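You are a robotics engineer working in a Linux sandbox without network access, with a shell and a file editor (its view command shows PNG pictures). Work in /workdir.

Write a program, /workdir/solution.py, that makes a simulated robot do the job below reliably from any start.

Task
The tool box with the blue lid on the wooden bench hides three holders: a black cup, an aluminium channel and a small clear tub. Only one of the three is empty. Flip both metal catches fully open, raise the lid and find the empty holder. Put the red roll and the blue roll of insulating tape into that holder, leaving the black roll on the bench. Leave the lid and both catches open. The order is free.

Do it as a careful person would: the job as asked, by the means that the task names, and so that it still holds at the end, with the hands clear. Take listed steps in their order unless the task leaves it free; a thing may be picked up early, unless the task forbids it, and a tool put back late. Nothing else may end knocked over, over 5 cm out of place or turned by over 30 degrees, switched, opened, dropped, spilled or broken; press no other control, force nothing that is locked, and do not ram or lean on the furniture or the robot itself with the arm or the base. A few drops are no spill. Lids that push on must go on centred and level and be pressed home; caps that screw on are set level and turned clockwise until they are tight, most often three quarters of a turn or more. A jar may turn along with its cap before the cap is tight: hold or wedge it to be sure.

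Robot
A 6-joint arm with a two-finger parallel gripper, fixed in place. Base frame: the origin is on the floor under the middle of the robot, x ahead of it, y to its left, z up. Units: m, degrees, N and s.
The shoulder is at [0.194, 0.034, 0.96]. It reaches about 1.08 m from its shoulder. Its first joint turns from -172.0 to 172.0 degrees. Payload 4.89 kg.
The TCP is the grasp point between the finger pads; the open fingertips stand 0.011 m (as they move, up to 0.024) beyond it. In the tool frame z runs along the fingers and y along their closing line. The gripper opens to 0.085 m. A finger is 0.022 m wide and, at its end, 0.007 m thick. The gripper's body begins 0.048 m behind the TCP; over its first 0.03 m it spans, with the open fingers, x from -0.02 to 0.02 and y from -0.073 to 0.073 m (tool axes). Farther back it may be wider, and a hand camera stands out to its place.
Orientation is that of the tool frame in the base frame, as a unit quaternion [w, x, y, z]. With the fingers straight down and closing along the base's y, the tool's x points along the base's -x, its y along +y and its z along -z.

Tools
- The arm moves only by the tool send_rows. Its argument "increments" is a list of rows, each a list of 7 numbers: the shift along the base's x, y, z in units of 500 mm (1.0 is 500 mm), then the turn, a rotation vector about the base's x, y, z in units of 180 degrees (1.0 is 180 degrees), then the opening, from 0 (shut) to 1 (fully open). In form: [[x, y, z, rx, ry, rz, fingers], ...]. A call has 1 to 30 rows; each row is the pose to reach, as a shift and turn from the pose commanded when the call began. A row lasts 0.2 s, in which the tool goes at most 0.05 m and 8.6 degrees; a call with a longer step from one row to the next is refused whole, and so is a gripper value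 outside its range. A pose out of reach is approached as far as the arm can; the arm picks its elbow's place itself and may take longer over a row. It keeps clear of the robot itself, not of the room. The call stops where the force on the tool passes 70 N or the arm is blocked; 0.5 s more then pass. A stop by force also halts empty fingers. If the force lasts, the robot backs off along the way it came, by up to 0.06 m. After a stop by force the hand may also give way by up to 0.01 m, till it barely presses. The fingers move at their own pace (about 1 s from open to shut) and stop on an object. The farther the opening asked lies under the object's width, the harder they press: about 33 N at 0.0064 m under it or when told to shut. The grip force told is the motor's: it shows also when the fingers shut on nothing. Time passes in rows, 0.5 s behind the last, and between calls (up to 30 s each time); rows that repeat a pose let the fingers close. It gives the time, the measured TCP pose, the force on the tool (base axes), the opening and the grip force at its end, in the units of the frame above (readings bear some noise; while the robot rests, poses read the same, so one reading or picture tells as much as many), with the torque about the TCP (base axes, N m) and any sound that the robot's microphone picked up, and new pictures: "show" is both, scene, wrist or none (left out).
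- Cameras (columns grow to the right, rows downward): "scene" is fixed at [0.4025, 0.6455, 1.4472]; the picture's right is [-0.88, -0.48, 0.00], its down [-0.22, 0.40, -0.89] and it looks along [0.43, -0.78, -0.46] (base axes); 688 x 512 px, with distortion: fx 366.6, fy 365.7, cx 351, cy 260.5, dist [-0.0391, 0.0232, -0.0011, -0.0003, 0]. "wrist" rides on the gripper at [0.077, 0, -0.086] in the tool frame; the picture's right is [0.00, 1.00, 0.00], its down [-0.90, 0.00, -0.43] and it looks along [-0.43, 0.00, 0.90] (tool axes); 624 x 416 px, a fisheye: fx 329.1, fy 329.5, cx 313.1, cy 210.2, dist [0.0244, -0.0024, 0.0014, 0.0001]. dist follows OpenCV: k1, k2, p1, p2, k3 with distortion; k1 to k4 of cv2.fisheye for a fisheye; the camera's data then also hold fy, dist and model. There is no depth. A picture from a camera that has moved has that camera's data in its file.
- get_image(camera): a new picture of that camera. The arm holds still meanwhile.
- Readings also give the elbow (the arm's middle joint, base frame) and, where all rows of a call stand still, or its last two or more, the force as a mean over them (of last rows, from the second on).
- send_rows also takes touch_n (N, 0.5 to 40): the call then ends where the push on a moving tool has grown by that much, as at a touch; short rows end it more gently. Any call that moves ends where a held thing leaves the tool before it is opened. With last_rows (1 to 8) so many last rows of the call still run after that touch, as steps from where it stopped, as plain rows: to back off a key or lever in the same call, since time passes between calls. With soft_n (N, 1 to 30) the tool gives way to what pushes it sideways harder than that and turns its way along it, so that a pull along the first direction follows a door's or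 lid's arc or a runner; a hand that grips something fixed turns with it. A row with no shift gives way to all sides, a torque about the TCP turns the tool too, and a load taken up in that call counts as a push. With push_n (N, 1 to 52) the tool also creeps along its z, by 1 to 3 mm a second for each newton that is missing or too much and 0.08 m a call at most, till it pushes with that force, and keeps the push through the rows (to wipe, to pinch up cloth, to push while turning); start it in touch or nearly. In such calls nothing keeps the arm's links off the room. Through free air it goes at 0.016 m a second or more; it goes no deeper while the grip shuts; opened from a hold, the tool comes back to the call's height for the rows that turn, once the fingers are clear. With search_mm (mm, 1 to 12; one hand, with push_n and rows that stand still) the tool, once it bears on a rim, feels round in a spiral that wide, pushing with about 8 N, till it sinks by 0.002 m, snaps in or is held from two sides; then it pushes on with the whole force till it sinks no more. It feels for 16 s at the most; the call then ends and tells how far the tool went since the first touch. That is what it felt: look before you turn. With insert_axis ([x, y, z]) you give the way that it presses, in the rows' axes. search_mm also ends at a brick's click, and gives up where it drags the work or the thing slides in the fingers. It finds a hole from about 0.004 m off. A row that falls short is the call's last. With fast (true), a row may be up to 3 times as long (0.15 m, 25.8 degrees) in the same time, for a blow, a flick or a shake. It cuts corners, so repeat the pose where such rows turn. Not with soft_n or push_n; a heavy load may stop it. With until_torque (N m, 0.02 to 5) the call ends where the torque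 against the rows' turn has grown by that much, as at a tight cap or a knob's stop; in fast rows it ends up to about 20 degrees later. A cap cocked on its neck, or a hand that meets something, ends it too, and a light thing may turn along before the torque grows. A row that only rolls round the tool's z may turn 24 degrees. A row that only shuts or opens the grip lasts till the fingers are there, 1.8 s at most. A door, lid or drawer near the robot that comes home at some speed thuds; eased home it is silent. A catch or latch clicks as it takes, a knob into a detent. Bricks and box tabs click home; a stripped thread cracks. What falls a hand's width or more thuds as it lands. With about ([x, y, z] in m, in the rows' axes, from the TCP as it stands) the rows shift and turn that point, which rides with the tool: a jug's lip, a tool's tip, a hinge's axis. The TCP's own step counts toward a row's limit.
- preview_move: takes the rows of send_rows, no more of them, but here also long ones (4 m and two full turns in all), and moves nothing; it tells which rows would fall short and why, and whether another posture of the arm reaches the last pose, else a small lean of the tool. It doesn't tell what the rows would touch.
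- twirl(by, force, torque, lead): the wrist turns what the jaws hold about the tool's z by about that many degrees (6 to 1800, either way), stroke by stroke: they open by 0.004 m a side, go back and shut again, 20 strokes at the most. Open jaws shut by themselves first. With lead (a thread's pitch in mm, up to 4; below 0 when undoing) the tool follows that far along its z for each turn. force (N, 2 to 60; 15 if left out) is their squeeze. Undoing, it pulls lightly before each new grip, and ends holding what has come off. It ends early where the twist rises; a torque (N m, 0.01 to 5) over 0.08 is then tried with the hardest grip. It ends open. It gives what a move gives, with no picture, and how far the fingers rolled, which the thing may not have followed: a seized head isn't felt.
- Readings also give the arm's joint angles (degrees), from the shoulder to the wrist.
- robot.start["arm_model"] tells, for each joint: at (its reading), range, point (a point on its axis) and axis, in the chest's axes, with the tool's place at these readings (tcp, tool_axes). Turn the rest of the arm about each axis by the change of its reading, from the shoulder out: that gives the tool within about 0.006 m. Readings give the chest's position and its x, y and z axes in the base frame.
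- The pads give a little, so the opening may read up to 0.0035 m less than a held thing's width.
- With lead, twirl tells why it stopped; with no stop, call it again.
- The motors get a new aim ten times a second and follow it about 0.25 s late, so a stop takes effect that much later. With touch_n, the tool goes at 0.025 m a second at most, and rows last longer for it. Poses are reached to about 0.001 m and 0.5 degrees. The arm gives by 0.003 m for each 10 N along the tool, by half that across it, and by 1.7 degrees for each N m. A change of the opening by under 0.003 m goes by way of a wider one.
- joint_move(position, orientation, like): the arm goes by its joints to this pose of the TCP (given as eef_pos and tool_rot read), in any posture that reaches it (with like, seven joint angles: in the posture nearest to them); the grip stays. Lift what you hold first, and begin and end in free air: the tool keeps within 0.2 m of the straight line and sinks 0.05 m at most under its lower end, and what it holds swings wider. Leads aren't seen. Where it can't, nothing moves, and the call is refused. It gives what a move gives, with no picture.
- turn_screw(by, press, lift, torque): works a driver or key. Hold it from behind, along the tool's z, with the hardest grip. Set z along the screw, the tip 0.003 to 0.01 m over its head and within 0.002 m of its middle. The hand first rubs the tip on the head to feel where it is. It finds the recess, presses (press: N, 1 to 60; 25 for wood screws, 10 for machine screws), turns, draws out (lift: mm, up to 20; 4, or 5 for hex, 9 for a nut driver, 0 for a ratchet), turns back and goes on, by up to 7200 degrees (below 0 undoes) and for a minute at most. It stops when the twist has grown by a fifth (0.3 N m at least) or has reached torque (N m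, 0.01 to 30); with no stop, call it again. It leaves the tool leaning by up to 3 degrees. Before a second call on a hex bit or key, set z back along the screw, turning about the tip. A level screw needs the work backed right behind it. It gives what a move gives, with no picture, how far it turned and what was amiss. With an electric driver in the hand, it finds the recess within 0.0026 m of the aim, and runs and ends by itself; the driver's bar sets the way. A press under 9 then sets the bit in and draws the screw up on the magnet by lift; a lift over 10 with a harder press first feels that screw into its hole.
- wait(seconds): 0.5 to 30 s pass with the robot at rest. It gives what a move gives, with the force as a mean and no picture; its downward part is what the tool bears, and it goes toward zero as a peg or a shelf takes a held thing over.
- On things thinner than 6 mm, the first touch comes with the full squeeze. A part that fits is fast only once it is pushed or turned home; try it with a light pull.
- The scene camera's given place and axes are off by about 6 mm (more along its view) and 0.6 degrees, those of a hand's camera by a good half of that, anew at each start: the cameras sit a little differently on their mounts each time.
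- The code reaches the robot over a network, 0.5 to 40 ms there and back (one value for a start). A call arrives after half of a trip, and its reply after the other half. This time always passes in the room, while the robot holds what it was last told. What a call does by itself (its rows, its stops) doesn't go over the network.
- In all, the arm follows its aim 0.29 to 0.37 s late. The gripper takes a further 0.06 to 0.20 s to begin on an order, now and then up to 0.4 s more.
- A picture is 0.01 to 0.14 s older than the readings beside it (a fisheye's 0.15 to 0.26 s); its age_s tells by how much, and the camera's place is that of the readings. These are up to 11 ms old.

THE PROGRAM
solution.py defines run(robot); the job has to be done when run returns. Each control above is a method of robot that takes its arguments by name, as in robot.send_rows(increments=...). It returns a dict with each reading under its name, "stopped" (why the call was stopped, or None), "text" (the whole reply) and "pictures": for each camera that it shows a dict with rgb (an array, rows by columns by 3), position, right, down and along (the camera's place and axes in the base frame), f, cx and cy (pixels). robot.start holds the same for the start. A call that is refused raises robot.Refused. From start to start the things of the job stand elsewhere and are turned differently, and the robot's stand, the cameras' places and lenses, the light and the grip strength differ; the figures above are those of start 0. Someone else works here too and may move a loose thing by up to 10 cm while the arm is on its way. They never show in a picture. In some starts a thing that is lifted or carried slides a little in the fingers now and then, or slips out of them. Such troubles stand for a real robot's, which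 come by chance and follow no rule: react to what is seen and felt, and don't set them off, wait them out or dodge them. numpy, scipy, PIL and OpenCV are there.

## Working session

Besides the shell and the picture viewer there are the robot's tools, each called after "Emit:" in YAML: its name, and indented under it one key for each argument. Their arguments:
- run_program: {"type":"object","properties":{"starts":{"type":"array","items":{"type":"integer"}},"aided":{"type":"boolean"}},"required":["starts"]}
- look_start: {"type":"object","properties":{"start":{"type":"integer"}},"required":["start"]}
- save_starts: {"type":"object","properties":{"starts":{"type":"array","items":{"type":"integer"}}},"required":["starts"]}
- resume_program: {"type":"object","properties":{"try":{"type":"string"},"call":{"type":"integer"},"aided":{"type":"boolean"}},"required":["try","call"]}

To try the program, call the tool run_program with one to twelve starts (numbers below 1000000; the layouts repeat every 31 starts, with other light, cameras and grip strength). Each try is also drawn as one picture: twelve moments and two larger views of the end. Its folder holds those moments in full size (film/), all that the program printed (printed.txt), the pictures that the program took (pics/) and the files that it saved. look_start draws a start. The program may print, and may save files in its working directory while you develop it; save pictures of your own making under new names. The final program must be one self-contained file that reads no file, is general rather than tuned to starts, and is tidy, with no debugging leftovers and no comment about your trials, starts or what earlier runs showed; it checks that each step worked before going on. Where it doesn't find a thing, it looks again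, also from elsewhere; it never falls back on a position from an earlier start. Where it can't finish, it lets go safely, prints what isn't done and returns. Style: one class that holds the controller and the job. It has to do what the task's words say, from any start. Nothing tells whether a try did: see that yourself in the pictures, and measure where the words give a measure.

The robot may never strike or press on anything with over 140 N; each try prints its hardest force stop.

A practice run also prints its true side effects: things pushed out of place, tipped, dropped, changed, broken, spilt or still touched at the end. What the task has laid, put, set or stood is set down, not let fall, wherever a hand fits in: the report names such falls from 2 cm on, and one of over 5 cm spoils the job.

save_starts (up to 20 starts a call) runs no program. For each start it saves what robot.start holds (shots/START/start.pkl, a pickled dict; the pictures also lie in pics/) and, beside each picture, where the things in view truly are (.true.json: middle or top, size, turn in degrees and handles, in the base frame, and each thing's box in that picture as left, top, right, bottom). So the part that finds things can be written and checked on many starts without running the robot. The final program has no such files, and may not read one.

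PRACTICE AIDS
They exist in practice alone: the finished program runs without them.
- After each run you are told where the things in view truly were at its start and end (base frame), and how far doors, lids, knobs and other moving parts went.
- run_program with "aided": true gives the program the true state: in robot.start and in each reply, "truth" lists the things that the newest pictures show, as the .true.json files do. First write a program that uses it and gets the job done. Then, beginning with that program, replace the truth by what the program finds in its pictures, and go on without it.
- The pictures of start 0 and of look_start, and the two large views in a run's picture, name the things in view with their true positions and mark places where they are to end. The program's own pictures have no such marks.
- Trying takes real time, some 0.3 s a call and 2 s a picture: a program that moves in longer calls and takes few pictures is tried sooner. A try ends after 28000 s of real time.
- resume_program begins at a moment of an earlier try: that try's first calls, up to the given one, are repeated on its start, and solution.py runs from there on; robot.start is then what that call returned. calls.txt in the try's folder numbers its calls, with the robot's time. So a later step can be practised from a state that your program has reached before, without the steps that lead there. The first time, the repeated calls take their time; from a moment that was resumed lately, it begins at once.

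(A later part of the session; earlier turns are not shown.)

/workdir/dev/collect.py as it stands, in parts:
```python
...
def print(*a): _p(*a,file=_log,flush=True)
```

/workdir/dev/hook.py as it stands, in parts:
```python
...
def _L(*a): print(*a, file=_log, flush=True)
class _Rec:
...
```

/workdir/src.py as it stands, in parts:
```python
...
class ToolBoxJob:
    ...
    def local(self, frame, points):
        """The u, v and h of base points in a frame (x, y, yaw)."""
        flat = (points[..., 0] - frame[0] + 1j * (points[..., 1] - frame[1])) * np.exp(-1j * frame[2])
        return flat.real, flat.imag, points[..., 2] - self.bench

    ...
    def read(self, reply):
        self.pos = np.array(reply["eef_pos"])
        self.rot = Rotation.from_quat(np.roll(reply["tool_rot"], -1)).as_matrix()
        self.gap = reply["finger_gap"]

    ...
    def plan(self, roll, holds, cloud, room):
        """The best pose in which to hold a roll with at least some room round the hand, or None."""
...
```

View /workdir/v/m.png

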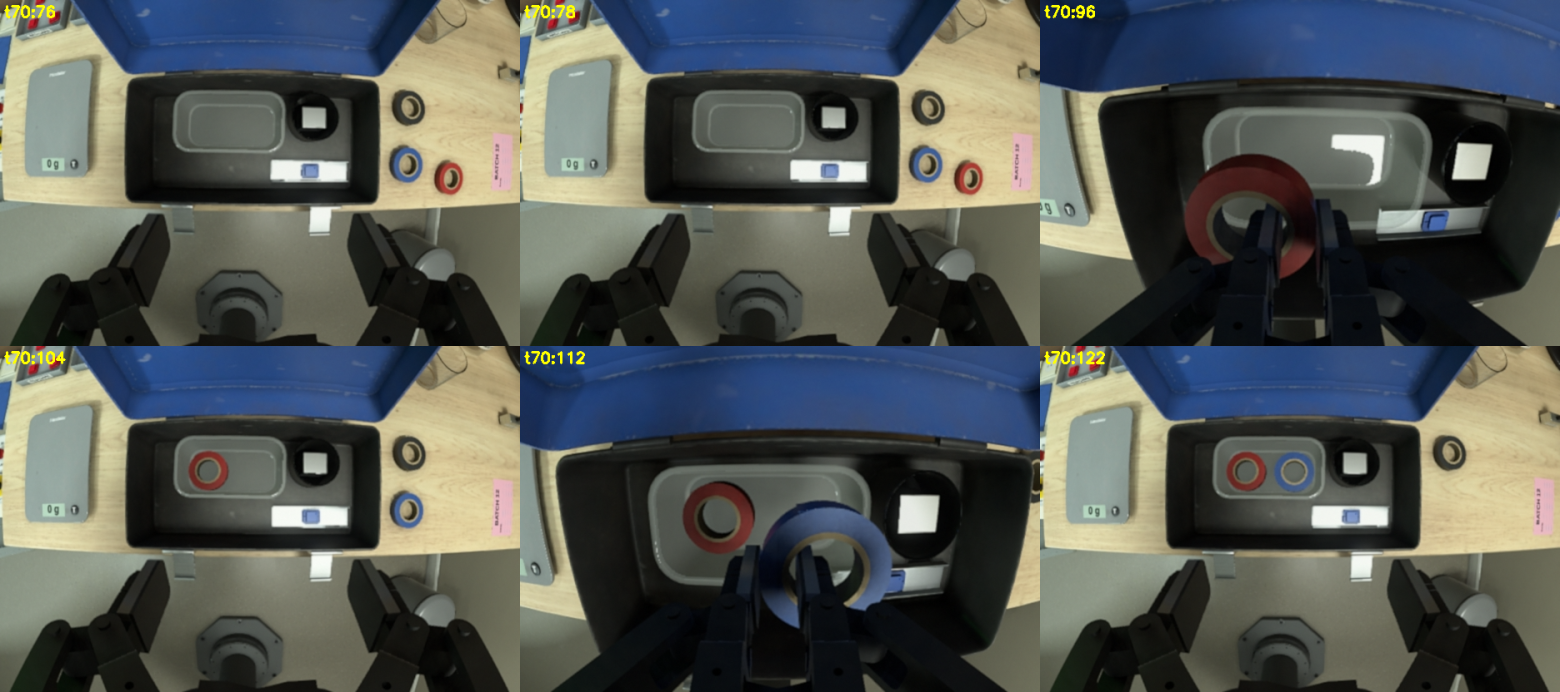

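Emit:
run_program:
  starts: [80,81,83,85,86,87,88,89,90,91,92]

```text
start 80: the program ran to its end; ended at 250 s after 124 calls; force stops 0; side effects: none; picture: runs/015_start80/film.png
truly, at the start (base frame, m): left tool box catch middle [0.454, 0.569, 0.951], turned to 0.0 degrees (shut 0.0, open 100.0); right tool box catch middle [0.597, 0.426, 0.951], turned to 0.0 degrees (shut 0.0, open 100.0); tool box lid middle [0.592, 0.564, 0.986], turned to -0.0 degrees (shut 0.0, open 105.0); insulating tape middle [0.807, 0.241, 0.859], turned -145.0 degrees; insulating tape middle [0.93, 0.294, 0.859], turned -178.0 degrees
truly, at the end (base frame, m): left tool box catch middle [0.439, 0.554, 0.913], turned to 100.0 degrees (shut 0.0, open 100.0); right tool box catch middle [0.582, 0.412, 0.913], turned to 100.0 degrees (shut 0.0, open 100.0); tool box lid middle [0.704, 0.676, 1.024], turned to 105.0 degrees (shut 0.0, open 105.0); insulating tape middle [0.515, 0.645, 0.867], turned -120.0 degrees; spare parts box middle [0.541, 0.619, 0.884], turned -45.0 degrees; insulating tape middle [0.566, 0.594, 0.867], turned -158.0 degrees; tool box middle [0.594, 0.566, 0.896], turned -45.0 degrees; fifty millimetre setting block middle [0.682, 0.527, 0.883], turned -45.0 degrees; sorting cup middle [0.682, 0.527, 0.886], turned -45.0 degrees; blue plastic cap middle [0.629, 0.467, 0.861], turned -45.0 degrees; aluminium channel middle [0.629, 0.467, 0.86], turned -45.0 degrees
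truly, parts that move: left tool box catch turns from 0 (shut) to 100 (open) degrees: 0 at the start, 0 to 100 on the way, 100 at the end; right tool box catch turns from 0 (shut) to 100 (open) degrees: 0 at the start, 0 to 100 on the way, 100 at the end; tool box lid turns from 0 (shut) to 105 (open) degrees: -0 at the start, -0 to 105 on the way, 105 at the end; spray cleaner trigger turns from 0 (shut) to 20 (open) degrees: -0 at the start, -0 to -0 on the way, -0 at the end; left side bench drawer slides from 0 (shut) to 415 (open) mm: 0 at the start, 0 to 0 on the way, 0 at the end; bench scale tare button slides from 0 (shut) to 2 (open) mm: -0 at the start, -0 to -0 on the way, -0 at the end; right side bench drawer slides from 0 (shut) to 415 (open) mm: 0 at the start, 0 to 0 on the way, 0 at the end
Both rolls lie in the tub; the lid and both catches are open.

start 81: the program ran to its end; ended at 257 s after 124 calls; force stops 0; side effects: none; picture: runs/015_start81/film.png
truly, at the start (base frame, m): left tool box catch middle [0.454, 0.568, 0.951], turned to 0.0 degrees (shut 0.0, open 100.0); right tool box catch middle [0.597, 0.426, 0.951], turned to 0.0 degrees (shut 0.0, open 100.0); tool box lid middle [0.592, 0.564, 0.986], turned to -0.0 degrees (shut 0.0, open 105.0); insulating tape middle [0.885, 0.212, 0.859], turned 43.0 degrees; insulating tape middle [0.779, 0.263, 0.859], turned 163.0 degrees
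truly, at the end (base frame, m): left tool box catch middle [0.439, 0.553, 0.913], turned to 100.0 degrees (shut 0.0, open 100.0); right tool box catch middle [0.581, 0.411, 0.913], turned to 100.0 degrees (shut 0.0, open 100.0); tool box lid middle [0.703, 0.675, 1.024], turned to 105.0 degrees (shut 0.0, open 105.0); insulating tape middle [0.512, 0.645, 0.867], turned 82.0 degrees; spare parts box middle [0.541, 0.618, 0.884], turned -45.0 degrees; insulating tape middle [0.567, 0.589, 0.867], turned -171.0 degrees; tool box middle [0.594, 0.565, 0.896], turned -45.0 degrees; fifty millimetre setting block middle [0.682, 0.526, 0.883], turned -45.0 degrees; sorting cup middle [0.682, 0.526, 0.886], turned -45.0 degrees; blue plastic cap middle [0.629, 0.467, 0.861], turned -45.0 degrees; aluminium channel middle [0.628, 0.466, 0.86], turned -45.0 degrees; insulating tape middle [0.841, 0.417, 0.859], turned -45.0 degrees
truly, parts that move: left tool box catch turns from 0 (shut) to 100 (open) degrees: 0 at the start, 0 to 100 on the way, 100 at the end; right tool box catch turns from 0 (shut) to 100 (open) degrees: 0 at the start, 0 to 100 on the way, 100 at the end; tool box lid turns from 0 (shut) to 105 (open) degrees: -0 at the start, -0 to 105 on the way, 105 at the end; spray cleaner trigger turns from 0 (shut) to 20 (open) degrees: -0 at the start, -0 to -0 on the way, -0 at the end; left side bench drawer slides from 0 (shut) to 415 (open) mm: 0 at the start, 0 to 0 on the way, 0 at the end; bench scale tare button slides from 0 (shut) to 2 (open) mm: -0 at the start, -0 to -0 on the way, -0 at the end; right side bench drawer slides from 0 (shut) to 415 (open) mm: 0 at the start, 0 to 0 on the way, 0 at the end
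Both rolls lie in the tub; the lid and both catches are open.

start 83: the program ran to its end; ended at 271 s after 128 calls; force stops 0; side effects: none; picture: runs/015_start83/film.png
truly, at the start (base frame, m): left tool box catch middle [0.454, 0.568, 0.951], turned to 0.0 degrees (shut 0.0, open 100.0); right tool box catch middle [0.597, 0.426, 0.951], turned to 0.0 degrees (shut 0.0, open 100.0); tool box lid middle [0.592, 0.564, 0.986], turned to -0.0 degrees (shut 0.0, open 105.0); insulating tape middle [0.808, 0.334, 0.859], turned -35.0 degrees; insulating tape middle [0.929, 0.387, 0.859], turned -155.0 degrees
truly, at the end (base frame, m): left tool box catch middle [0.439, 0.554, 0.913], turned to 100.0 degrees (shut 0.0, open 100.0); right tool box catch middle [0.582, 0.411, 0.913], turned to 100.0 degrees (shut 0.0, open 100.0); tool box lid middle [0.704, 0.676, 1.024], turned to 105.0 degrees (shut 0.0, open 105.0); insulating tape middle [0.513, 0.647, 0.867], turned -1.0 degrees; spare parts box middle [0.541, 0.619, 0.884], turned -45.0 degrees; insulating tape middle [0.566, 0.59, 0.867], turned 76.0 degrees; tool box middle [0.594, 0.566, 0.896], turned -45.0 degrees; fifty millimetre setting block middle [0.682, 0.527, 0.883], turned -45.0 degrees; sorting cup middle [0.682, 0.527, 0.886], turned -45.0 degrees; blue plastic cap middle [0.629, 0.466, 0.861], turned -45.0 degrees; aluminium channel middle [0.629, 0.466, 0.86], turned -45.0 degrees; insulating tape middle [0.841, 0.417, 0.859], turned -45.0 degrees
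truly, parts that move: left tool box catch turns from 0 (shut) to 100 (open) degrees: 0 at the start, 0 to 100 on the way, 100 at the end; right tool box catch turns from 0 (shut) to 100 (open) degrees: 0 at the start, 0 to 100 on the way, 100 at the end; tool box lid turns from 0 (shut) to 105 (open) degrees: -0 at the start, -0 to 105 on the way, 105 at the end; spray cleaner trigger turns from 0 (shut) to 20 (open) degrees: -0 at the start, -0 to -0 on the way, -0 at the end; left side bench drawer slides from 0 (shut) to 415 (open) mm: 0 at the start, 0 to 0 on the way, 0 at the end; bench scale tare button slides from 0 (shut) to 2 (open) mm: -0 at the start, -0 to -0 on the way, -0 at the end; right side bench drawer slides from 0 (shut) to 415 (open) mm: 0 at the start, 0 to 0 on the way, 0 at the end
Both rolls lie in the tub; the lid and both catches are open.

start 85: the program ran to its end; ended at 333 s after 168 calls; force stops 0; side effects: none; picture: runs/015_start85/film.png
truly, at the start (base frame, m): left tool box catch middle [0.454, 0.498, 0.951], turned to 0.0 degrees (shut 0.0, open 100.0); right tool box catch middle [0.597, 0.355, 0.951], turned to 0.0 degrees (shut 0.0, open 100.0); tool box lid middle [0.592, 0.493, 0.986], turned to -0.0 degrees (shut 0.0, open 105.0); insulating tape middle [0.975, 0.307, 0.859], turned -21.0 degrees; insulating tape middle [0.89, 0.14, 0.859], turned 83.0 degrees
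truly, at the end (base frame, m): left tool box catch middle [0.439, 0.483, 0.913], turned to 100.0 degrees (shut 0.0, open 100.0); right tool box catch middle [0.581, 0.341, 0.913], turned to 100.0 degrees (shut 0.0, open 100.0); tool box lid middle [0.704, 0.605, 1.024], turned to 105.0 degrees (shut 0.0, open 105.0); insulating tape middle [0.517, 0.572, 0.867], turned 2.0 degrees; spare parts box middle [0.54, 0.548, 0.884], turned -46.0 degrees; insulating tape middle [0.565, 0.518, 0.867], turned 110.0 degrees; tool box middle [0.594, 0.495, 0.896], turned -45.0 degrees; fifty millimetre setting block middle [0.682, 0.456, 0.883], turned -45.0 degrees; sorting cup middle [0.682, 0.456, 0.886], turned -45.0 degrees; blue plastic cap middle [0.629, 0.396, 0.861], turned -45.0 degrees; aluminium channel middle [0.628, 0.396, 0.86], turned -45.0 degrees
truly, parts that move: left tool box catch turns from 0 (shut) to 100 (open) degrees: 0 at the start, 0 to 100 on the way, 100 at the end; right tool box catch turns from 0 (shut) to 100 (open) degrees: 0 at the start, 0 to 100 on the way, 100 at the end; tool box lid turns from 0 (shut) to 105 (open) degrees: -0 at the start, -0 to 105 on the way, 105 at the end; spray cleaner trigger turns from 0 (shut) to 20 (open) degrees: -0 at the start, -0 to -0 on the way, -0 at the end; left side bench drawer slides from 0 (shut) to 415 (open) mm: 0 at the start, 0 to 0 on the way, 0 at the end; bench scale tare button slides from 0 (shut) to 2 (open) mm: -0 at the start, -0 to -0 on the way, -0 at the end; right side bench drawer slides from 0 (shut) to 415 (open) mm: 0 at the start, 0 to 0 on the way, 0 at the end
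Trying to open the left catch: the catch did not reach its end stop.
Both rolls lie in the tub; the lid and both catches are open.

start 86: the program ran to its end; ended at 254 s after 124 calls; force stops 0; side effects: none; picture: runs/015_start86/film.png
truly, at the start (base frame, m): left tool box catch middle [0.454, 0.498, 0.951], turned to 0.0 degrees (shut 0.0, open 100.0); right tool box catch middle [0.597, 0.355, 0.951], turned to 0.0 degrees (shut 0.0, open 100.0); tool box lid middle [0.592, 0.493, 0.986], turned to -0.0 degrees (shut 0.0, open 105.0); insulating tape middle [0.88, 0.441, 0.859], turned -111.0 degrees; insulating tape middle [0.772, 0.207, 0.859], turned 38.0 degrees
truly, at the end (base frame, m): left tool box catch middle [0.439, 0.483, 0.913], turned to 100.0 degrees (shut 0.0, open 100.0); right tool box catch middle [0.581, 0.34, 0.913], turned to 100.0 degrees (shut 0.0, open 100.0); tool box lid middle [0.703, 0.605, 1.024], turned to 105.0 degrees (shut 0.0, open 105.0); insulating tape middle [0.512, 0.572, 0.867], turned -109.0 degrees; spare parts box middle [0.541, 0.547, 0.884], turned -45.0 degrees; insulating tape middle [0.567, 0.519, 0.867], turned 70.0 degrees; tool box middle [0.594, 0.495, 0.896], turned -45.0 degrees; fifty millimetre setting block middle [0.682, 0.456, 0.883], turned -45.0 degrees; sorting cup middle [0.682, 0.456, 0.886], turned -45.0 degrees; blue plastic cap middle [0.629, 0.396, 0.861], turned -45.0 degrees; aluminium channel middle [0.628, 0.395, 0.86], turned -45.0 degrees
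truly, parts that move: left tool box catch turns from 0 (shut) to 100 (open) degrees: 0 at the start, 0 to 100 on the way, 100 at the end; right tool box catch turns from 0 (shut) to 100 (open) degrees: 0 at the start, 0 to 100 on the way, 100 at the end; tool box lid turns from 0 (shut) to 105 (open) degrees: -0 at the start, -0 to 105 on the way, 105 at the end; bench scale tare button slides from 0 (shut) to 2 (open) mm: -0 at the start, -0 to -0 on the way, -0 at the end; spray cleaner trigger turns from 0 (shut) to 20 (open) degrees: -0 at the start, -0 to -0 on the way, -0 at the end; left side bench drawer slides from 0 (shut) to 415 (open) mm: 0 at the start, 0 to 0 on the way, 0 at the end; right side bench drawer slides from 0 (shut) to 415 (open) mm: 0 at the start, 0 to 0 on the way, 0 at the end
Both rolls lie in the tub; the lid and both catches are open.

start 87: the program ran to its end; ended at 249 s after 122 calls; force stops 0; side effects: none; picture: runs/015_start87/film.png
truly, at the start (base frame, m): left tool box catch middle [0.454, 0.498, 0.951], turned to 0.0 degrees (shut 0.0, open 100.0); right tool box catch middle [0.597, 0.355, 0.951], turned to 0.0 degrees (shut 0.0, open 100.0); tool box lid middle [0.592, 0.493, 0.986], turned to -0.0 degrees (shut 0.0, open 105.0); insulating tape middle [0.8, 0.177, 0.859], turned -153.0 degrees; insulating tape middle [0.966, 0.204, 0.859], turned 37.0 degrees
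truly, at the end (base frame, m): left tool box catch middle [0.44, 0.484, 0.913], turned to 100.0 degrees (shut 0.0, open 100.0); right tool box catch middle [0.582, 0.341, 0.913], turned to 100.0 degrees (shut 0.0, open 100.0); tool box lid middle [0.704, 0.605, 1.024], turned to 105.0 degrees (shut 0.0, open 105.0); insulating tape middle [0.516, 0.575, 0.867], turned -121.0 degrees; spare parts box middle [0.542, 0.548, 0.884], turned -45.0 degrees; insulating tape middle [0.57, 0.522, 0.867], turned 69.0 degrees; tool box middle [0.594, 0.496, 0.896], turned -45.0 degrees; fifty millimetre setting block middle [0.683, 0.457, 0.883], turned -45.0 degrees; sorting cup middle [0.683, 0.457, 0.886], turned -45.0 degrees; blue plastic cap middle [0.63, 0.397, 0.861], turned -45.0 degrees; aluminium channel middle [0.629, 0.396, 0.86], turned -45.0 degrees
truly, parts that move: left tool box catch turns from 0 (shut) to 100 (open) degrees: 0 at the start, 0 to 100 on the way, 100 at the end; right tool box catch turns from 0 (shut) to 100 (open) degrees: 0 at the start, 0 to 100 on the way, 100 at the end; tool box lid turns from 0 (shut) to 105 (open) degrees: -0 at the start, -0 to 105 on the way, 105 at the end; spray cleaner trigger turns from 0 (shut) to 20 (open) degrees: -0 at the start, -0 to -0 on the way, -0 at the end; bench scale tare button slides from 0 (shut) to 2 (open) mm: -0 at the start, -0 to -0 on the way, -0 at the end
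Both rolls lie in the tub; the lid and both catches are open.

start 88: the program ran to its end; ended at 266 s after 127 calls; force stops 0; side effects: none; picture: runs/015_start88/film.png
truly, at the start (base frame, m): left tool box catch middle [0.573, 0.431, 0.951], turned to 0.0 degrees (shut 0.0, open 100.0); right tool box catch middle [0.573, 0.229, 0.951], turned to 0.0 degrees (shut 0.0, open 100.0); tool box lid middle [0.667, 0.33, 0.986], turned to -0.0 degrees (shut 0.0, open 105.0); insulating tape middle [0.643, -0.038, 0.859], turned 154.0 degrees; insulating tape middle [0.867, -0.144, 0.859], turned -60.0 degrees
truly, at the end (base frame, m): left tool box catch middle [0.552, 0.431, 0.913], turned to 100.0 degrees (shut 0.0, open 100.0); right tool box catch middle [0.552, 0.229, 0.913], turned to 100.0 degrees (shut 0.0, open 100.0); tool box lid middle [0.825, 0.33, 1.024], turned to 105.0 degrees (shut 0.0, open 105.0); insulating tape middle [0.67, 0.372, 0.867], turned -176.0 degrees; spare parts box middle [0.67, 0.41, 0.884], turned -90.0 degrees; insulating tape middle [0.67, 0.45, 0.867], turned -13.0 degrees; tool box middle [0.67, 0.33, 0.896], turned -90.0 degrees; fifty millimetre setting block middle [0.705, 0.24, 0.883], turned -90.0 degrees; sorting cup middle [0.705, 0.24, 0.886], turned -90.0 degrees; blue plastic cap middle [0.624, 0.235, 0.861], turned -90.0 degrees; aluminium channel middle [0.624, 0.235, 0.86], turned -90.0 degrees; insulating tape middle [0.74, 0.05, 0.859], turned -90.0 degrees
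truly, parts that move: left tool box catch turns from 0 (shut) to 100 (open) degrees: 0 at the start, 0 to 100 on the way, 100 at the end; right tool box catch turns from 0 (shut) to 100 (open) degrees: 0 at the start, 0 to 100 on the way, 100 at the end; tool box lid turns from 0 (shut) to 105 (open) degrees: -0 at the start, -0 to 105 on the way, 105 at the end; bench scale tare button slides from 0 (shut) to 2 (open) mm: -0 at the start, -0 to -0 on the way, -0 at the end; spray cleaner trigger turns from 0 (shut) to 20 (open) degrees: -0 at the start, -0 to -0 on the way, -0 at the end
Both rolls lie in the tub; the lid and both catches are open.

start 89: the program ran to its end; ended at 283 s after 144 calls; force stops 0; side effects: none; picture: runs/015_start89/film.png
truly, at the start (base frame, m): left tool box catch middle [0.489, 0.533, 0.951], turned to 0.0 degrees (shut 0.0, open 100.0); right tool box catch middle [0.632, 0.39, 0.951], turned to 0.0 degrees (shut 0.0, open 100.0); tool box lid middle [0.627, 0.528, 0.986], turned to -0.0 degrees (shut 0.0, open 105.0); insulating tape middle [0.802, 0.337, 0.859], turned -25.0 degrees; insulating tape middle [0.871, 0.181, 0.859], turned -123.0 degrees
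truly, at the end (base frame, m): left tool box catch middle [0.474, 0.518, 0.913], turned to 100.0 degrees (shut 0.0, open 100.0); right tool box catch middle [0.617, 0.375, 0.913], turned to 100.0 degrees (shut 0.0, open 100.0); tool box lid middle [0.739, 0.64, 1.024], turned to 105.0 degrees (shut 0.0, open 105.0); insulating tape middle [0.549, 0.609, 0.867], turned 3.0 degrees; spare parts box middle [0.577, 0.582, 0.884], turned -45.0 degrees; insulating tape middle [0.604, 0.554, 0.867], turned -90.0 degrees; tool box middle [0.629, 0.53, 0.896], turned -45.0 degrees; fifty millimetre setting block middle [0.717, 0.491, 0.883], turned -45.0 degrees; sorting cup middle [0.717, 0.491, 0.886], turned -45.0 degrees; blue plastic cap middle [0.665, 0.431, 0.861], turned -45.0 degrees; aluminium channel middle [0.664, 0.431, 0.86], turned -45.0 degrees
truly, parts that move: left tool box catch turns from 0 (shut) to 100 (open) degrees: 0 at the start, 0 to 100 on the way, 100 at the end; right tool box catch turns from 0 (shut) to 100 (open) degrees: 0 at the start, 0 to 100 on the way, 100 at the end; tool box lid turns from 0 (shut) to 105 (open) degrees: -0 at the start, -0 to 105 on the way, 105 at the end; spray cleaner trigger turns from 0 (shut) to 20 (open) degrees: -0 at the start, -0 to -0 on the way, -0 at the end; left side bench drawer slides from 0 (shut) to 415 (open) mm: 0 at the start, 0 to 0 on the way, 0 at the end; bench scale tare button slides from 0 (shut) to 2 (open) mm: -0 at the start, -0 to -0 on the way, -0 at the end; right side bench drawer slides from 0 (shut) to 415 (open) mm: 0 at the start, 0 to 0 on the way, 0 at the end
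Trying to put the red roll into the tub: the fingers did not close on the roll.
Both rolls lie in the tub; the lid and both catches are open.

start 90: the program ran to its end; ended at 321 s after 167 calls; force stops 0; side effects: none; picture: runs/015_start90/film.png
truly, at the start (base frame, m): left tool box catch middle [0.489, 0.533, 0.951], turned to 0.0 degrees (shut 0.0, open 100.0); right tool box catch middle [0.632, 0.391, 0.951], turned to 0.0 degrees (shut 0.0, open 100.0); tool box lid middle [0.627, 0.529, 0.986], turned to -0.0 degrees (shut 0.0, open 105.0); insulating tape middle [0.798, 0.316, 0.859], turned 141.0 degrees; insulating tape middle [0.915, 0.237, 0.859], turned -45.0 degrees
truly, at the end (base frame, m): left tool box catch middle [0.475, 0.519, 0.913], turned to 100.0 degrees (shut 0.0, open 100.0); right tool box catch middle [0.617, 0.376, 0.913], turned to 100.0 degrees (shut 0.0, open 100.0); tool box lid middle [0.739, 0.64, 1.024], turned to 105.0 degrees (shut 0.0, open 105.0); insulating tape middle [0.599, 0.56, 0.867], turned -168.0 degrees; spare parts box middle [0.576, 0.585, 0.884], turned -45.0 degrees; insulating tape middle [0.548, 0.611, 0.867], turned -16.0 degrees; tool box middle [0.629, 0.531, 0.896], turned -45.0 degrees; fifty millimetre setting block middle [0.718, 0.492, 0.883], turned -45.0 degrees; sorting cup middle [0.718, 0.492, 0.886], turned -45.0 degrees; blue plastic cap middle [0.664, 0.432, 0.861], turned -45.0 degrees; aluminium channel middle [0.664, 0.431, 0.86], turned -45.0 degrees
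truly, parts that move: left tool box catch turns from 0 (shut) to 100 (open) degrees: 0 at the start, 0 to 100 on the way, 100 at the end; right tool box catch turns from 0 (shut) to 100 (open) degrees: 0 at the start, 0 to 100 on the way, 100 at the end; tool box lid turns from 0 (shut) to 105 (open) degrees: -0 at the start, -0 to 105 on the way, 105 at the end; spray cleaner trigger turns from 0 (shut) to 20 (open) degrees: -0 at the start, -0 to -0 on the way, -0 at the end; left side bench drawer slides from 0 (shut) to 415 (open) mm: 0 at the start, 0 to 0 on the way, 0 at the end; bench scale tare button slides from 0 (shut) to 2 (open) mm: -0 at the start, -0 to -0 on the way, -0 at the end; right side bench drawer slides from 0 (shut) to 415 (open) mm: 0 at the start, 0 to 0 on the way, 0 at the end
Trying to put the blue roll into the tub: the fingers did not close on the roll.
Trying to put the blue roll into the tub: the roll slipped out of the fingers.
Both rolls lie in the tub; the lid and both catches are open.

start 91: the program ran to its end; ended at 268 s after 126 calls; force stops 0; side effects: none; picture: runs/015_start91/film.png
truly, at the start (base frame, m): left tool box catch middle [0.419, 0.533, 0.951], turned to 0.0 degrees (shut 0.0, open 100.0); right tool box catch middle [0.561, 0.391, 0.951], turned to 0.0 degrees (shut 0.0, open 100.0); tool box lid middle [0.557, 0.529, 0.986], turned to -0.0 degrees (shut 0.0, open 105.0); insulating tape middle [0.677, 0.306, 0.859], turned 0.0 degrees; insulating tape middle [0.856, 0.248, 0.859], turned -175.0 degrees
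truly, at the end (base frame, m): left tool box catch middle [0.405, 0.519, 0.913], turned to 100.0 degrees (shut 0.0, open 100.0); right tool box catch middle [0.547, 0.377, 0.913], turned to 100.0 degrees (shut 0.0, open 100.0); tool box lid middle [0.669, 0.641, 1.024], turned to 105.0 degrees (shut 0.0, open 105.0); insulating tape middle [0.484, 0.609, 0.867], turned 30.0 degrees; spare parts box middle [0.508, 0.583, 0.884], turned -45.0 degrees; insulating tape middle [0.535, 0.555, 0.867], turned -148.0 degrees; tool box middle [0.559, 0.531, 0.896], turned -45.0 degrees; fifty millimetre setting block middle [0.648, 0.493, 0.883], turned -45.0 degrees; sorting cup middle [0.648, 0.493, 0.886], turned -45.0 degrees; blue plastic cap middle [0.594, 0.432, 0.861], turned -45.0 degrees; aluminium channel middle [0.594, 0.432, 0.86], turned -45.0 degrees; insulating tape middle [0.806, 0.382, 0.859], turned -45.0 degrees
truly, parts that move: left tool box catch turns from 0 (shut) to 100 (open) degrees: 0 at the start, 0 to 100 on the way, 100 at the end; right tool box catch turns from 0 (shut) to 100 (open) degrees: 0 at the start, 0 to 100 on the way, 100 at the end; tool box lid turns from 0 (shut) to 105 (open) degrees: -0 at the start, -0 to 105 on the way, 105 at the end; spray cleaner trigger turns from 0 (shut) to 20 (open) degrees: -0 at the start, -0 to -0 on the way, -0 at the end; right side bench drawer slides from 0 (shut) to 415 (open) mm: 0 at the start, 0 to 0 on the way, 0 at the end; left side bench drawer slides from 0 (shut) to 415 (open) mm: 0 at the start, 0 to 0 on the way, 0 at the end; bench scale tare button slides from 0 (shut) to 2 (open) mm: -0 at the start, -0 to -0 on the way, -0 at the end
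Both rolls lie in the tub; the lid and both catches are open.

start 92: the program ran to its end; ended at 328 s after 175 calls; force stops 0; side effects: none; picture: runs/015_start92/film.png
truly, at the start (base frame, m): left tool box catch middle [0.454, 0.498, 0.951], turned to 0.0 degrees (shut 0.0, open 100.0); right tool box catch middle [0.597, 0.355, 0.951], turned to 0.0 degrees (shut 0.0, open 100.0); tool box lid middle [0.592, 0.493, 0.986], turned to -0.0 degrees (shut 0.0, open 105.0); insulating tape middle [0.91, 0.151, 0.859], turned 4.0 degrees; insulating tape middle [0.96, 0.342, 0.859], turned -113.0 degrees
truly, at the end (base frame, m): left tool box catch middle [0.44, 0.485, 0.913], turned to 100.0 degrees (shut 0.0, open 100.0); right tool box catch middle [0.582, 0.342, 0.913], turned to 100.0 degrees (shut 0.0, open 100.0); tool box lid middle [0.705, 0.605, 1.024], turned to 105.0 degrees (shut 0.0, open 105.0); insulating tape middle [0.566, 0.527, 0.867], turned 33.0 degrees; spare parts box middle [0.541, 0.552, 0.884], turned -46.0 degrees; insulating tape middle [0.514, 0.581, 0.867], turned -120.0 degrees; tool box middle [0.595, 0.496, 0.896], turned -45.0 degrees; fifty millimetre setting block middle [0.683, 0.457, 0.883], turned -45.0 degrees; sorting cup middle [0.683, 0.457, 0.886], turned -45.0 degrees; blue plastic cap middle [0.63, 0.397, 0.861], turned -45.0 degrees; aluminium channel middle [0.63, 0.397, 0.86], turned -45.0 degrees
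truly, parts that move: left tool box catch turns from 0 (shut) to 100 (open) degrees: 0 at the start, 0 to 100 on the way, 100 at the end; right tool box catch turns from 0 (shut) to 100 (open) degrees: 0 at the start, 0 to 100 on the way, 100 at the end; tool box lid turns from 0 (shut) to 105 (open) degrees: -0 at the start, -0 to 105 on the way, 105 at the end; spray cleaner trigger turns from 0 (shut) to 20 (open) degrees: -0 at the start, -0 to -0 on the way, -0 at the end; left side bench drawer slides from 0 (shut) to 415 (open) mm: 0 at the start, 0 to 0 on the way, 0 at the end; bench scale tare button slides from 0 (shut) to 2 (open) mm: -0 at the start, -0 to -0 on the way, -0 at the end; right side bench drawer slides from 0 (shut) to 415 (open) mm: 0 at the start, 0 to 0 on the way, 0 at the end
Trying to put the red roll into the tub: the fingers did not close on the roll.
Both rolls lie in the tub; the lid and both catches are open.
```

```bash
cd /workdir; sed -n '/open_catch/,/make_handy/p' runs/015_start85/log.txt | grep -v image | cut -c1-150; grep -B6 -A2 'slipped' runs/015_start90/log.txt | cut -c1-220; grep -E 'flat_roll|tumbled' runs/015_start90/log.txt
```

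```text
> open_catch [-1]
    18 t26 11 rows  [-0.1495, -0.0031, 0.3442] F [0.4, 0.2, -0.5] gap 0.0851 q 79.5 164.9 
  = fit_outline [[0.5922, 0.4929, 0.7864], 0.8257] 
    20 t29 3 rows  [-0.1511, -0.0023, 0.3441] F [0.7, -0.2, 0.2] gap 0.0 q 79.5 164.9 
    21 t33 17 rows  [-0.1782, -0.0567, 0.2708] F [0.3, 0.8, 0.6] gap 0.0 q 81.1 61.4 
    22 t37 16 rows  [-0.1994, -0.1006, 0.214] F [-0.4, 0.5, 0.1] gap 0.0 q 81.2 -24.4 
    23 t42 21 rows T3 [-0.1983, -0.1002, 0.1446] F [-0.6, -0.2, 1.0] gap 0.0 q 88.4 -24.3 ["stopped in row 20: the force on the tool changed by as muc
    24 t45 12 rows  [-0.2329, -0.1006, 0.1244] F [-3.0, -2.1, 2.8] gap 0.0 q 96.0 -25.6 
    25 t47 7 rows  [-0.2204, -0.1008, 0.1441] F [-0.9, -0.5, 0.1] gap 0.0 q 92.2 -25.1 
    26 t52 22 rows T5 [-0.2313, -0.102, 0.0909] F [0.0, 0.6, -0.2] gap 0.0 q 98.6 -25.7 ["stopped in row 22: the force on the tool changed by as much 
    27 t54 5 rows  [-0.2365, -0.0999, 0.194] F [0.4, 0.3, 0.5] gap 0.0 q 89.8 -25.7 
> open_catch [1]
    28 t56 3 rows  [-0.2364, -0.1, 0.194] F [-0.2, -0.4, 0.7] gap 0.0848 q 89.8 -25.7 
    29 t60 17 rows  [-0.1903, -0.0492, 0.2723] F [0.4, 0.6, 0.0] gap 0.0848 q 84.9 75.6 
    30 t64 17 rows  [-0.151, -0.0026, 0.3422] F [0.0, 0.4, -1.1] gap 0.0848 q 79.9 164.8 
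  = fit_outline [[0.5924, 0.4927, 0.7881], 0.8311] 
    32 t68 3 rows  [-0.151, -0.0022, 0.3422] F [0.2, 0.5, 0.4] gap 0.0 q 79.8 164.8 
    33 t72 16 rows  [-0.1762, 0.0547, 0.2708] F [0.8, -0.2, -0.4] gap 0.0 q 82.2 71.1 
    34 t75 15 rows  [-0.1984, 0.1014, 0.2142] F [-0.3, 0.1, 0.3] gap 0.0 q 82.4 -6.2 
    35 t80 21 rows T3 [-0.2003, 0.1012, 0.1451] F [-0.5, 0.1, -0.2] gap 0.0 q 90.2 -6.2 ["stopped in row 20: the force on the tool changed by as much 
    36 t83 12 rows  [-0.2346, 0.1004, 0.1245] F [0.9, 0.0, 0.6] gap 0.0 q 98.0 -6.6 
    37 t85 7 rows  [-0.2196, 0.1017, 0.1446] F [0.0, 0.2, -0.2] gap 0.0 q 93.5 -6.3 
    38 t90 22 rows T5 [-0.2303, 0.102, 0.0825] F [0.6, 1.3, -0.8] gap 0.0 q 100.7 -6.4 
    39 t92 5 rows  [-0.2325, 0.1028, 0.1931] F [0.6, -0.1, -0.5] gap 0.0 q 90.7 -6.3 
! open_catch RuntimeError('the catch did not reach its end stop')
> recover []
    40 t93 4 rows  [-0.2344, 0.0992, 0.2738] F [-0.3, 0.1, 0.9] gap 0.0 q 80.9 -6.7 
> open_catch [1]
    41 t96 3 rows  [-0.2344, 0.0992, 0.2738] F [-0.4, 0.8, -1.2] gap 0.0849 q 80.9 -6.7 
    42 t100 16 rows  [-0.1885, 0.0455, 0.3111] F [-0.2, 0.2, 0.6] gap 0.0849 q 80.5 88.4 
    43 t104 15 rows  [-0.1499, -0.0038, 0.3414] F [-0.2, -0.4, 0.6] gap 0.0849 q 79.9 165.2 
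  = fit_outline [[0.592, 0.4927, 0.7881], 0.8324] 
    45 t107 3 rows  [-0.1496, -0.0041, 0.3414] F [0.9, 0.6, 0.5] gap 0.0001 q 79.9 165.2 
    46 t110 16 rows  [-0.1769, 0.0525, 0.2704] F [-0.7, -0.2, 0.3] gap 0.0001 q 82.5 70.6 
    47 t114 15 rows  [-0.1991, 0.1021, 0.2148] F [1.0, -0.6, -0.7] gap 0.0001 q 82.7 -5.6 
    48 t119 21 rows T3 [-0.1984, 0.1011, 0.1448] F [1.2, 0.3, 0.7] gap 0.0001 q 90.0 -5.7 ["stopped in row 20: the force on the tool changed by as muc
    49 t122 12 rows  [-0.2321, 0.1015, 0.1239] F [0.6, -0.2, 0.3] gap 0.0001 q 97.8 -6.0 
    50 t124 7 rows  [-0.2212, 0.1002, 0.1439] F [-0.3, 0.0, 0.7] gap 0.0001 q 94.1 -6.0 
    51 t129 22 rows T5 [-0.2317, 0.1015, 0.0909] F [-0.4, -0.2, 0.9] gap 0.0001 q 100.5 -6.0 ["stopped in row 22: the force on the tool changed by as 
    52 t131 5 rows  [-0.2351, 0.1025, 0.1961] F [0.7, 0.7, -0.5] gap 0.0001 q 91.0 -5.9 
> make_handy ['red']
    127 t247 3 rows  [-0.1492, -0.3294, 0.1273] F [-0.2, 0.3, 0.0] gap 0.0345 q 43.5 -5.5 
    128 image
    129 t248 4 rows  [-0.1531, -0.3273, 0.0664] F [0.4, -0.9, 0.2] gap 0.0345 q 51.4 -5.5 
    130 t251 10 rows T3 [-0.1561, -0.3244, 0.0325] F [-0.2, -0.8, 0.8] gap 0.0345 q 55.3 -5.5 
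    131 t252 3 rows  [-0.156, -0.3244, 0.0325] F [-0.1, 0.6, 0.6] gap 0.017 q 55.3 -5.5 
    132 t255 20 rows  [-0.1086, -0.2277, 0.1513] F [-1.1, 2.4, 1.3] gap 0.0 q 40.3 -27.5 ['stopped in row 11: the held thing left the tool; the commanded pose is now the measured one']
! stow RuntimeError('the roll slipped out of the fingers')
> recover []
    133 t257 4 rows  [-0.1115, -0.2292, 0.2314] F [-0.2, -0.2, 0.0] gap 0.0 q 24.3 -27.4 
  = flat_roll [[0.9144, 0.2365, 0.8598], [0.0, 0.0, 1.0]] 
  = flat_roll [[0.7972, 0.3165, 0.8598], [0.0, 0.0, 1.0]] 
  = flat_roll [[0.9144, 0.2366, 0.8593], [0.0, 0.0, 1.0]] 
  = flat_roll [[0.7974, 0.3165, 0.8593], [0.0, 0.0, 1.0]] 
  = flat_roll [[0.8152, 0.2333, 0.8593], [0.0, 0.0, 1.0]] 
  = flat_roll [[0.8174, 0.2886, 0.8593], [0.0, 0.0, 1.0]] 
```

```bash
cd /workdir && cat > dev/stats.py <<'E'
import glob,re,sys,numpy as np
pat=sys.argv[1:] or ['01[2-9]']
C=[];L=[];S=[];F=[];T=[]
for d in sorted(sum((glob.glob('/workdir/runs/%s_*'%p) for p in pat),[])):
    cur=None; t=[]
    for l in open(d+'/log.txt'):
        if l.startswith('> '): cur=l.split()[1]
        m=re.search(r'T(\d) \[(.*?)\] F \[(.*?)\]',l)
        if m and 'stopped in row' in l:
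            p=eval(m.group(2))
            if cur=='open_catch': t.append(round(1000*p[2],1))
            if cur=='raise_lid': L.append(p[0])
            if cur=='set_down': S.append(p[2])
        m=re.search(r'F \[(.*?)\]',l)
        if m: F.append((np.linalg.norm(eval(m.group(1))),d[-12:],cur))
    print(d[-12:],t, l.strip())
print('lid touch u',np.round([min(L),np.median(L),max(L)],4)); print('set down h',np.round(sorted(S),3)); print(sorted(F)[-6:])
E
python dev/stats.py
```

```text
s/012_start3 [145.0, 90.8, 144.9, 91.1] cpu 13.941639463
/013_start62 [144.6, 90.6, 144.9, 90.8] cpu 17.245857822
/013_start64 [143.6, 90.5, 145.1, 90.6] cpu 22.224328445
/013_start71 [143.9, 90.6, 145.1, 90.8] cpu 20.183971834
/013_start72 [143.7, 90.4, 144.9, 90.9] cpu 17.417673804
/013_start73 [145.2, 90.6, 145.0, 90.8] cpu 15.910567748
/013_start75 [144.8, 90.8, 145.2, 90.5] cpu 15.237195566
/013_start82 [144.5, 90.6, 144.9, 90.7] cpu 15.823384841
/013_start84 [144.4, 90.9, 144.8, 90.9] cpu 19.991595499
/014_start63 [145.0, 90.5, 145.0, 90.7] cpu 15.816291585
/014_start66 [144.7, 90.8, 145.1, 90.9] cpu 14.946228371
/014_start67 [144.0, 90.8, 145.0, 90.5] cpu 14.572750659
/014_start68 [144.6, 90.6, 144.9, 90.6] cpu 14.624259606
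/014_start69 [143.4, 90.5, 144.8, 90.6] cpu 14.889792805
/014_start70 [144.0, 91.0, 144.9, 90.8] cpu 15.226819019
/014_start74 [144.9, 90.6, 145.2, 90.9] cpu 14.96408519
/014_start76 [144.4, 90.6, 144.9, 90.7] cpu 18.179264532
/014_start77 [143.8, 90.5, 144.8, 90.6] cpu 14.512774046
/014_start78 [144.9, 90.7, 144.7, 90.7] cpu 15.25803715
/014_start79 [145.2, 90.6, 144.9, 90.6] cpu 23.069761149
/015_start80 [143.2, 90.8, 144.9, 90.9] cpu 13.831662372
/015_start81 [144.7, 90.7, 145.1, 90.8] cpu 13.7800155
/015_start83 [144.1, 90.6, 144.8, 90.8] cpu 13.713720061
/015_start85 [144.6, 90.9, 145.1, 144.8, 90.9] cpu 16.717515771
/015_start86 [144.2, 90.7, 144.7, 90.7] cpu 14.386415976
/015_start87 [144.3, 90.9, 144.9, 90.7] cpu 12.999989821
/015_start88 [145.4, 90.7, 144.7, 90.6] cpu 16.286661136
/015_start89 [144.7, 90.5, 144.8, 91.0] cpu 17.446182867
/015_start90 [144.4, 90.6, 145.0, 90.8] cpu 20.673822969
/015_start91 [144.5, 90.5, 145.0, 90.5] cpu 14.06444137
/015_start92 [144.6, 90.7, 144.9, 90.7] cpu 17.794318176
lid touch u [-0.2069 -0.2051 -0.2029]
set down h [0.025 0.025 0.026 0.026 0.027 0.027 0.031 0.035 0.036 0.036 0.036 0.036
 0.036 0.036 0.036 0.036 0.036 0.036 0.037 0.037 0.037 0.037 0.037 0.037
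 0.037 0.037 0.037 0.037 0.037 0.037 0.037 0.037 0.038 0.038 0.038 0.038
 0.038 0.038 0.038 0.038 0.038 0.038 0.038 0.038 0.038 0.038 0.039 0.039
 0.039 0.039 0.039 0.039 0.039 0.04  0.04  0.04  0.04  0.041 0.041 0.043
 0.043 0.043 0.045 0.045 0.045 0.046 0.046 0.046 0.048]
[(np.float64(6.945502141674136), '/015_start92', 'open_catch'), (np.float64(6.946221994724902), '/014_start74', 'open_catch'), (np.float64(7.0156966867161525), '/015_start91', 'open_catch'), (np.float64(7.109149034870488), '/013_start64', 'open_catch'), (np.float64(7.2910904534232746), '/014_start67', 'open_catch'), (np.float64(8.157205403813245), '/013_start73', 'open_catch')]
```

```bash
cd /workdir && cat > dev/drop.py <<'E'

# practice only: let the roll go once, somewhere on its way to the tub
_send0 = _Rec.send_rows
def _truth(rep):
    return [(t['name'][:10], t['centre'], t.get('size')) for t in (rep.get('truth') or []) if 'tape' in t['name']] if isinstance(rep.get('truth'), list) else rep.get('truth')
def _send(s, **kw):
    j = s.job
    if not hasattr(s, 'plan'):
        g = np.random.default_rng(int(s.start['pictures']['scene']['rgb'].sum())); s.plan = [g.choice(['red', 'blue']), g.uniform(*_RANGE)]; _L('DROP PLAN', s.plan)
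    rows = np.array(kw['increments'])
    if s.plan and j.held and j.wanted == s.plan[0] and j.tub is not None and 'touch_n' not in kw:
        v = j.local(j.box, j.pos + 0.5 * rows[:, :3])[1]
        if v.max() >= s.plan[1]:
            k = int(np.argmax(v >= s.plan[1])); s.plan = None
            rows = rows[:k + 3]; rows[max(k - 1, 0):, 6] = j.gap / 0.085 + 0.2
            _L('DROP at', k); _send0(s, increments=rows.tolist())
            return _send0(s, increments=[[0, 0, 0, 0, 0, 0, 0]] * 3)
    return _send0(s, **kw)
_Rec.send_rows = _send
E
cat > mkdrop.sh <<'E'
#!/bin/bash
cd /workdir; (cat src.py dev/hook.py; echo "_RANGE = ($1, $2)"; cat dev/drop.py) > solution.py; python -c "import ast;ast.parse(open('solution.py').read())"
E
chmod +x mkdrop.sh; ./mkdrop.sh -0.22 0.05
```

```text
(no output)
```

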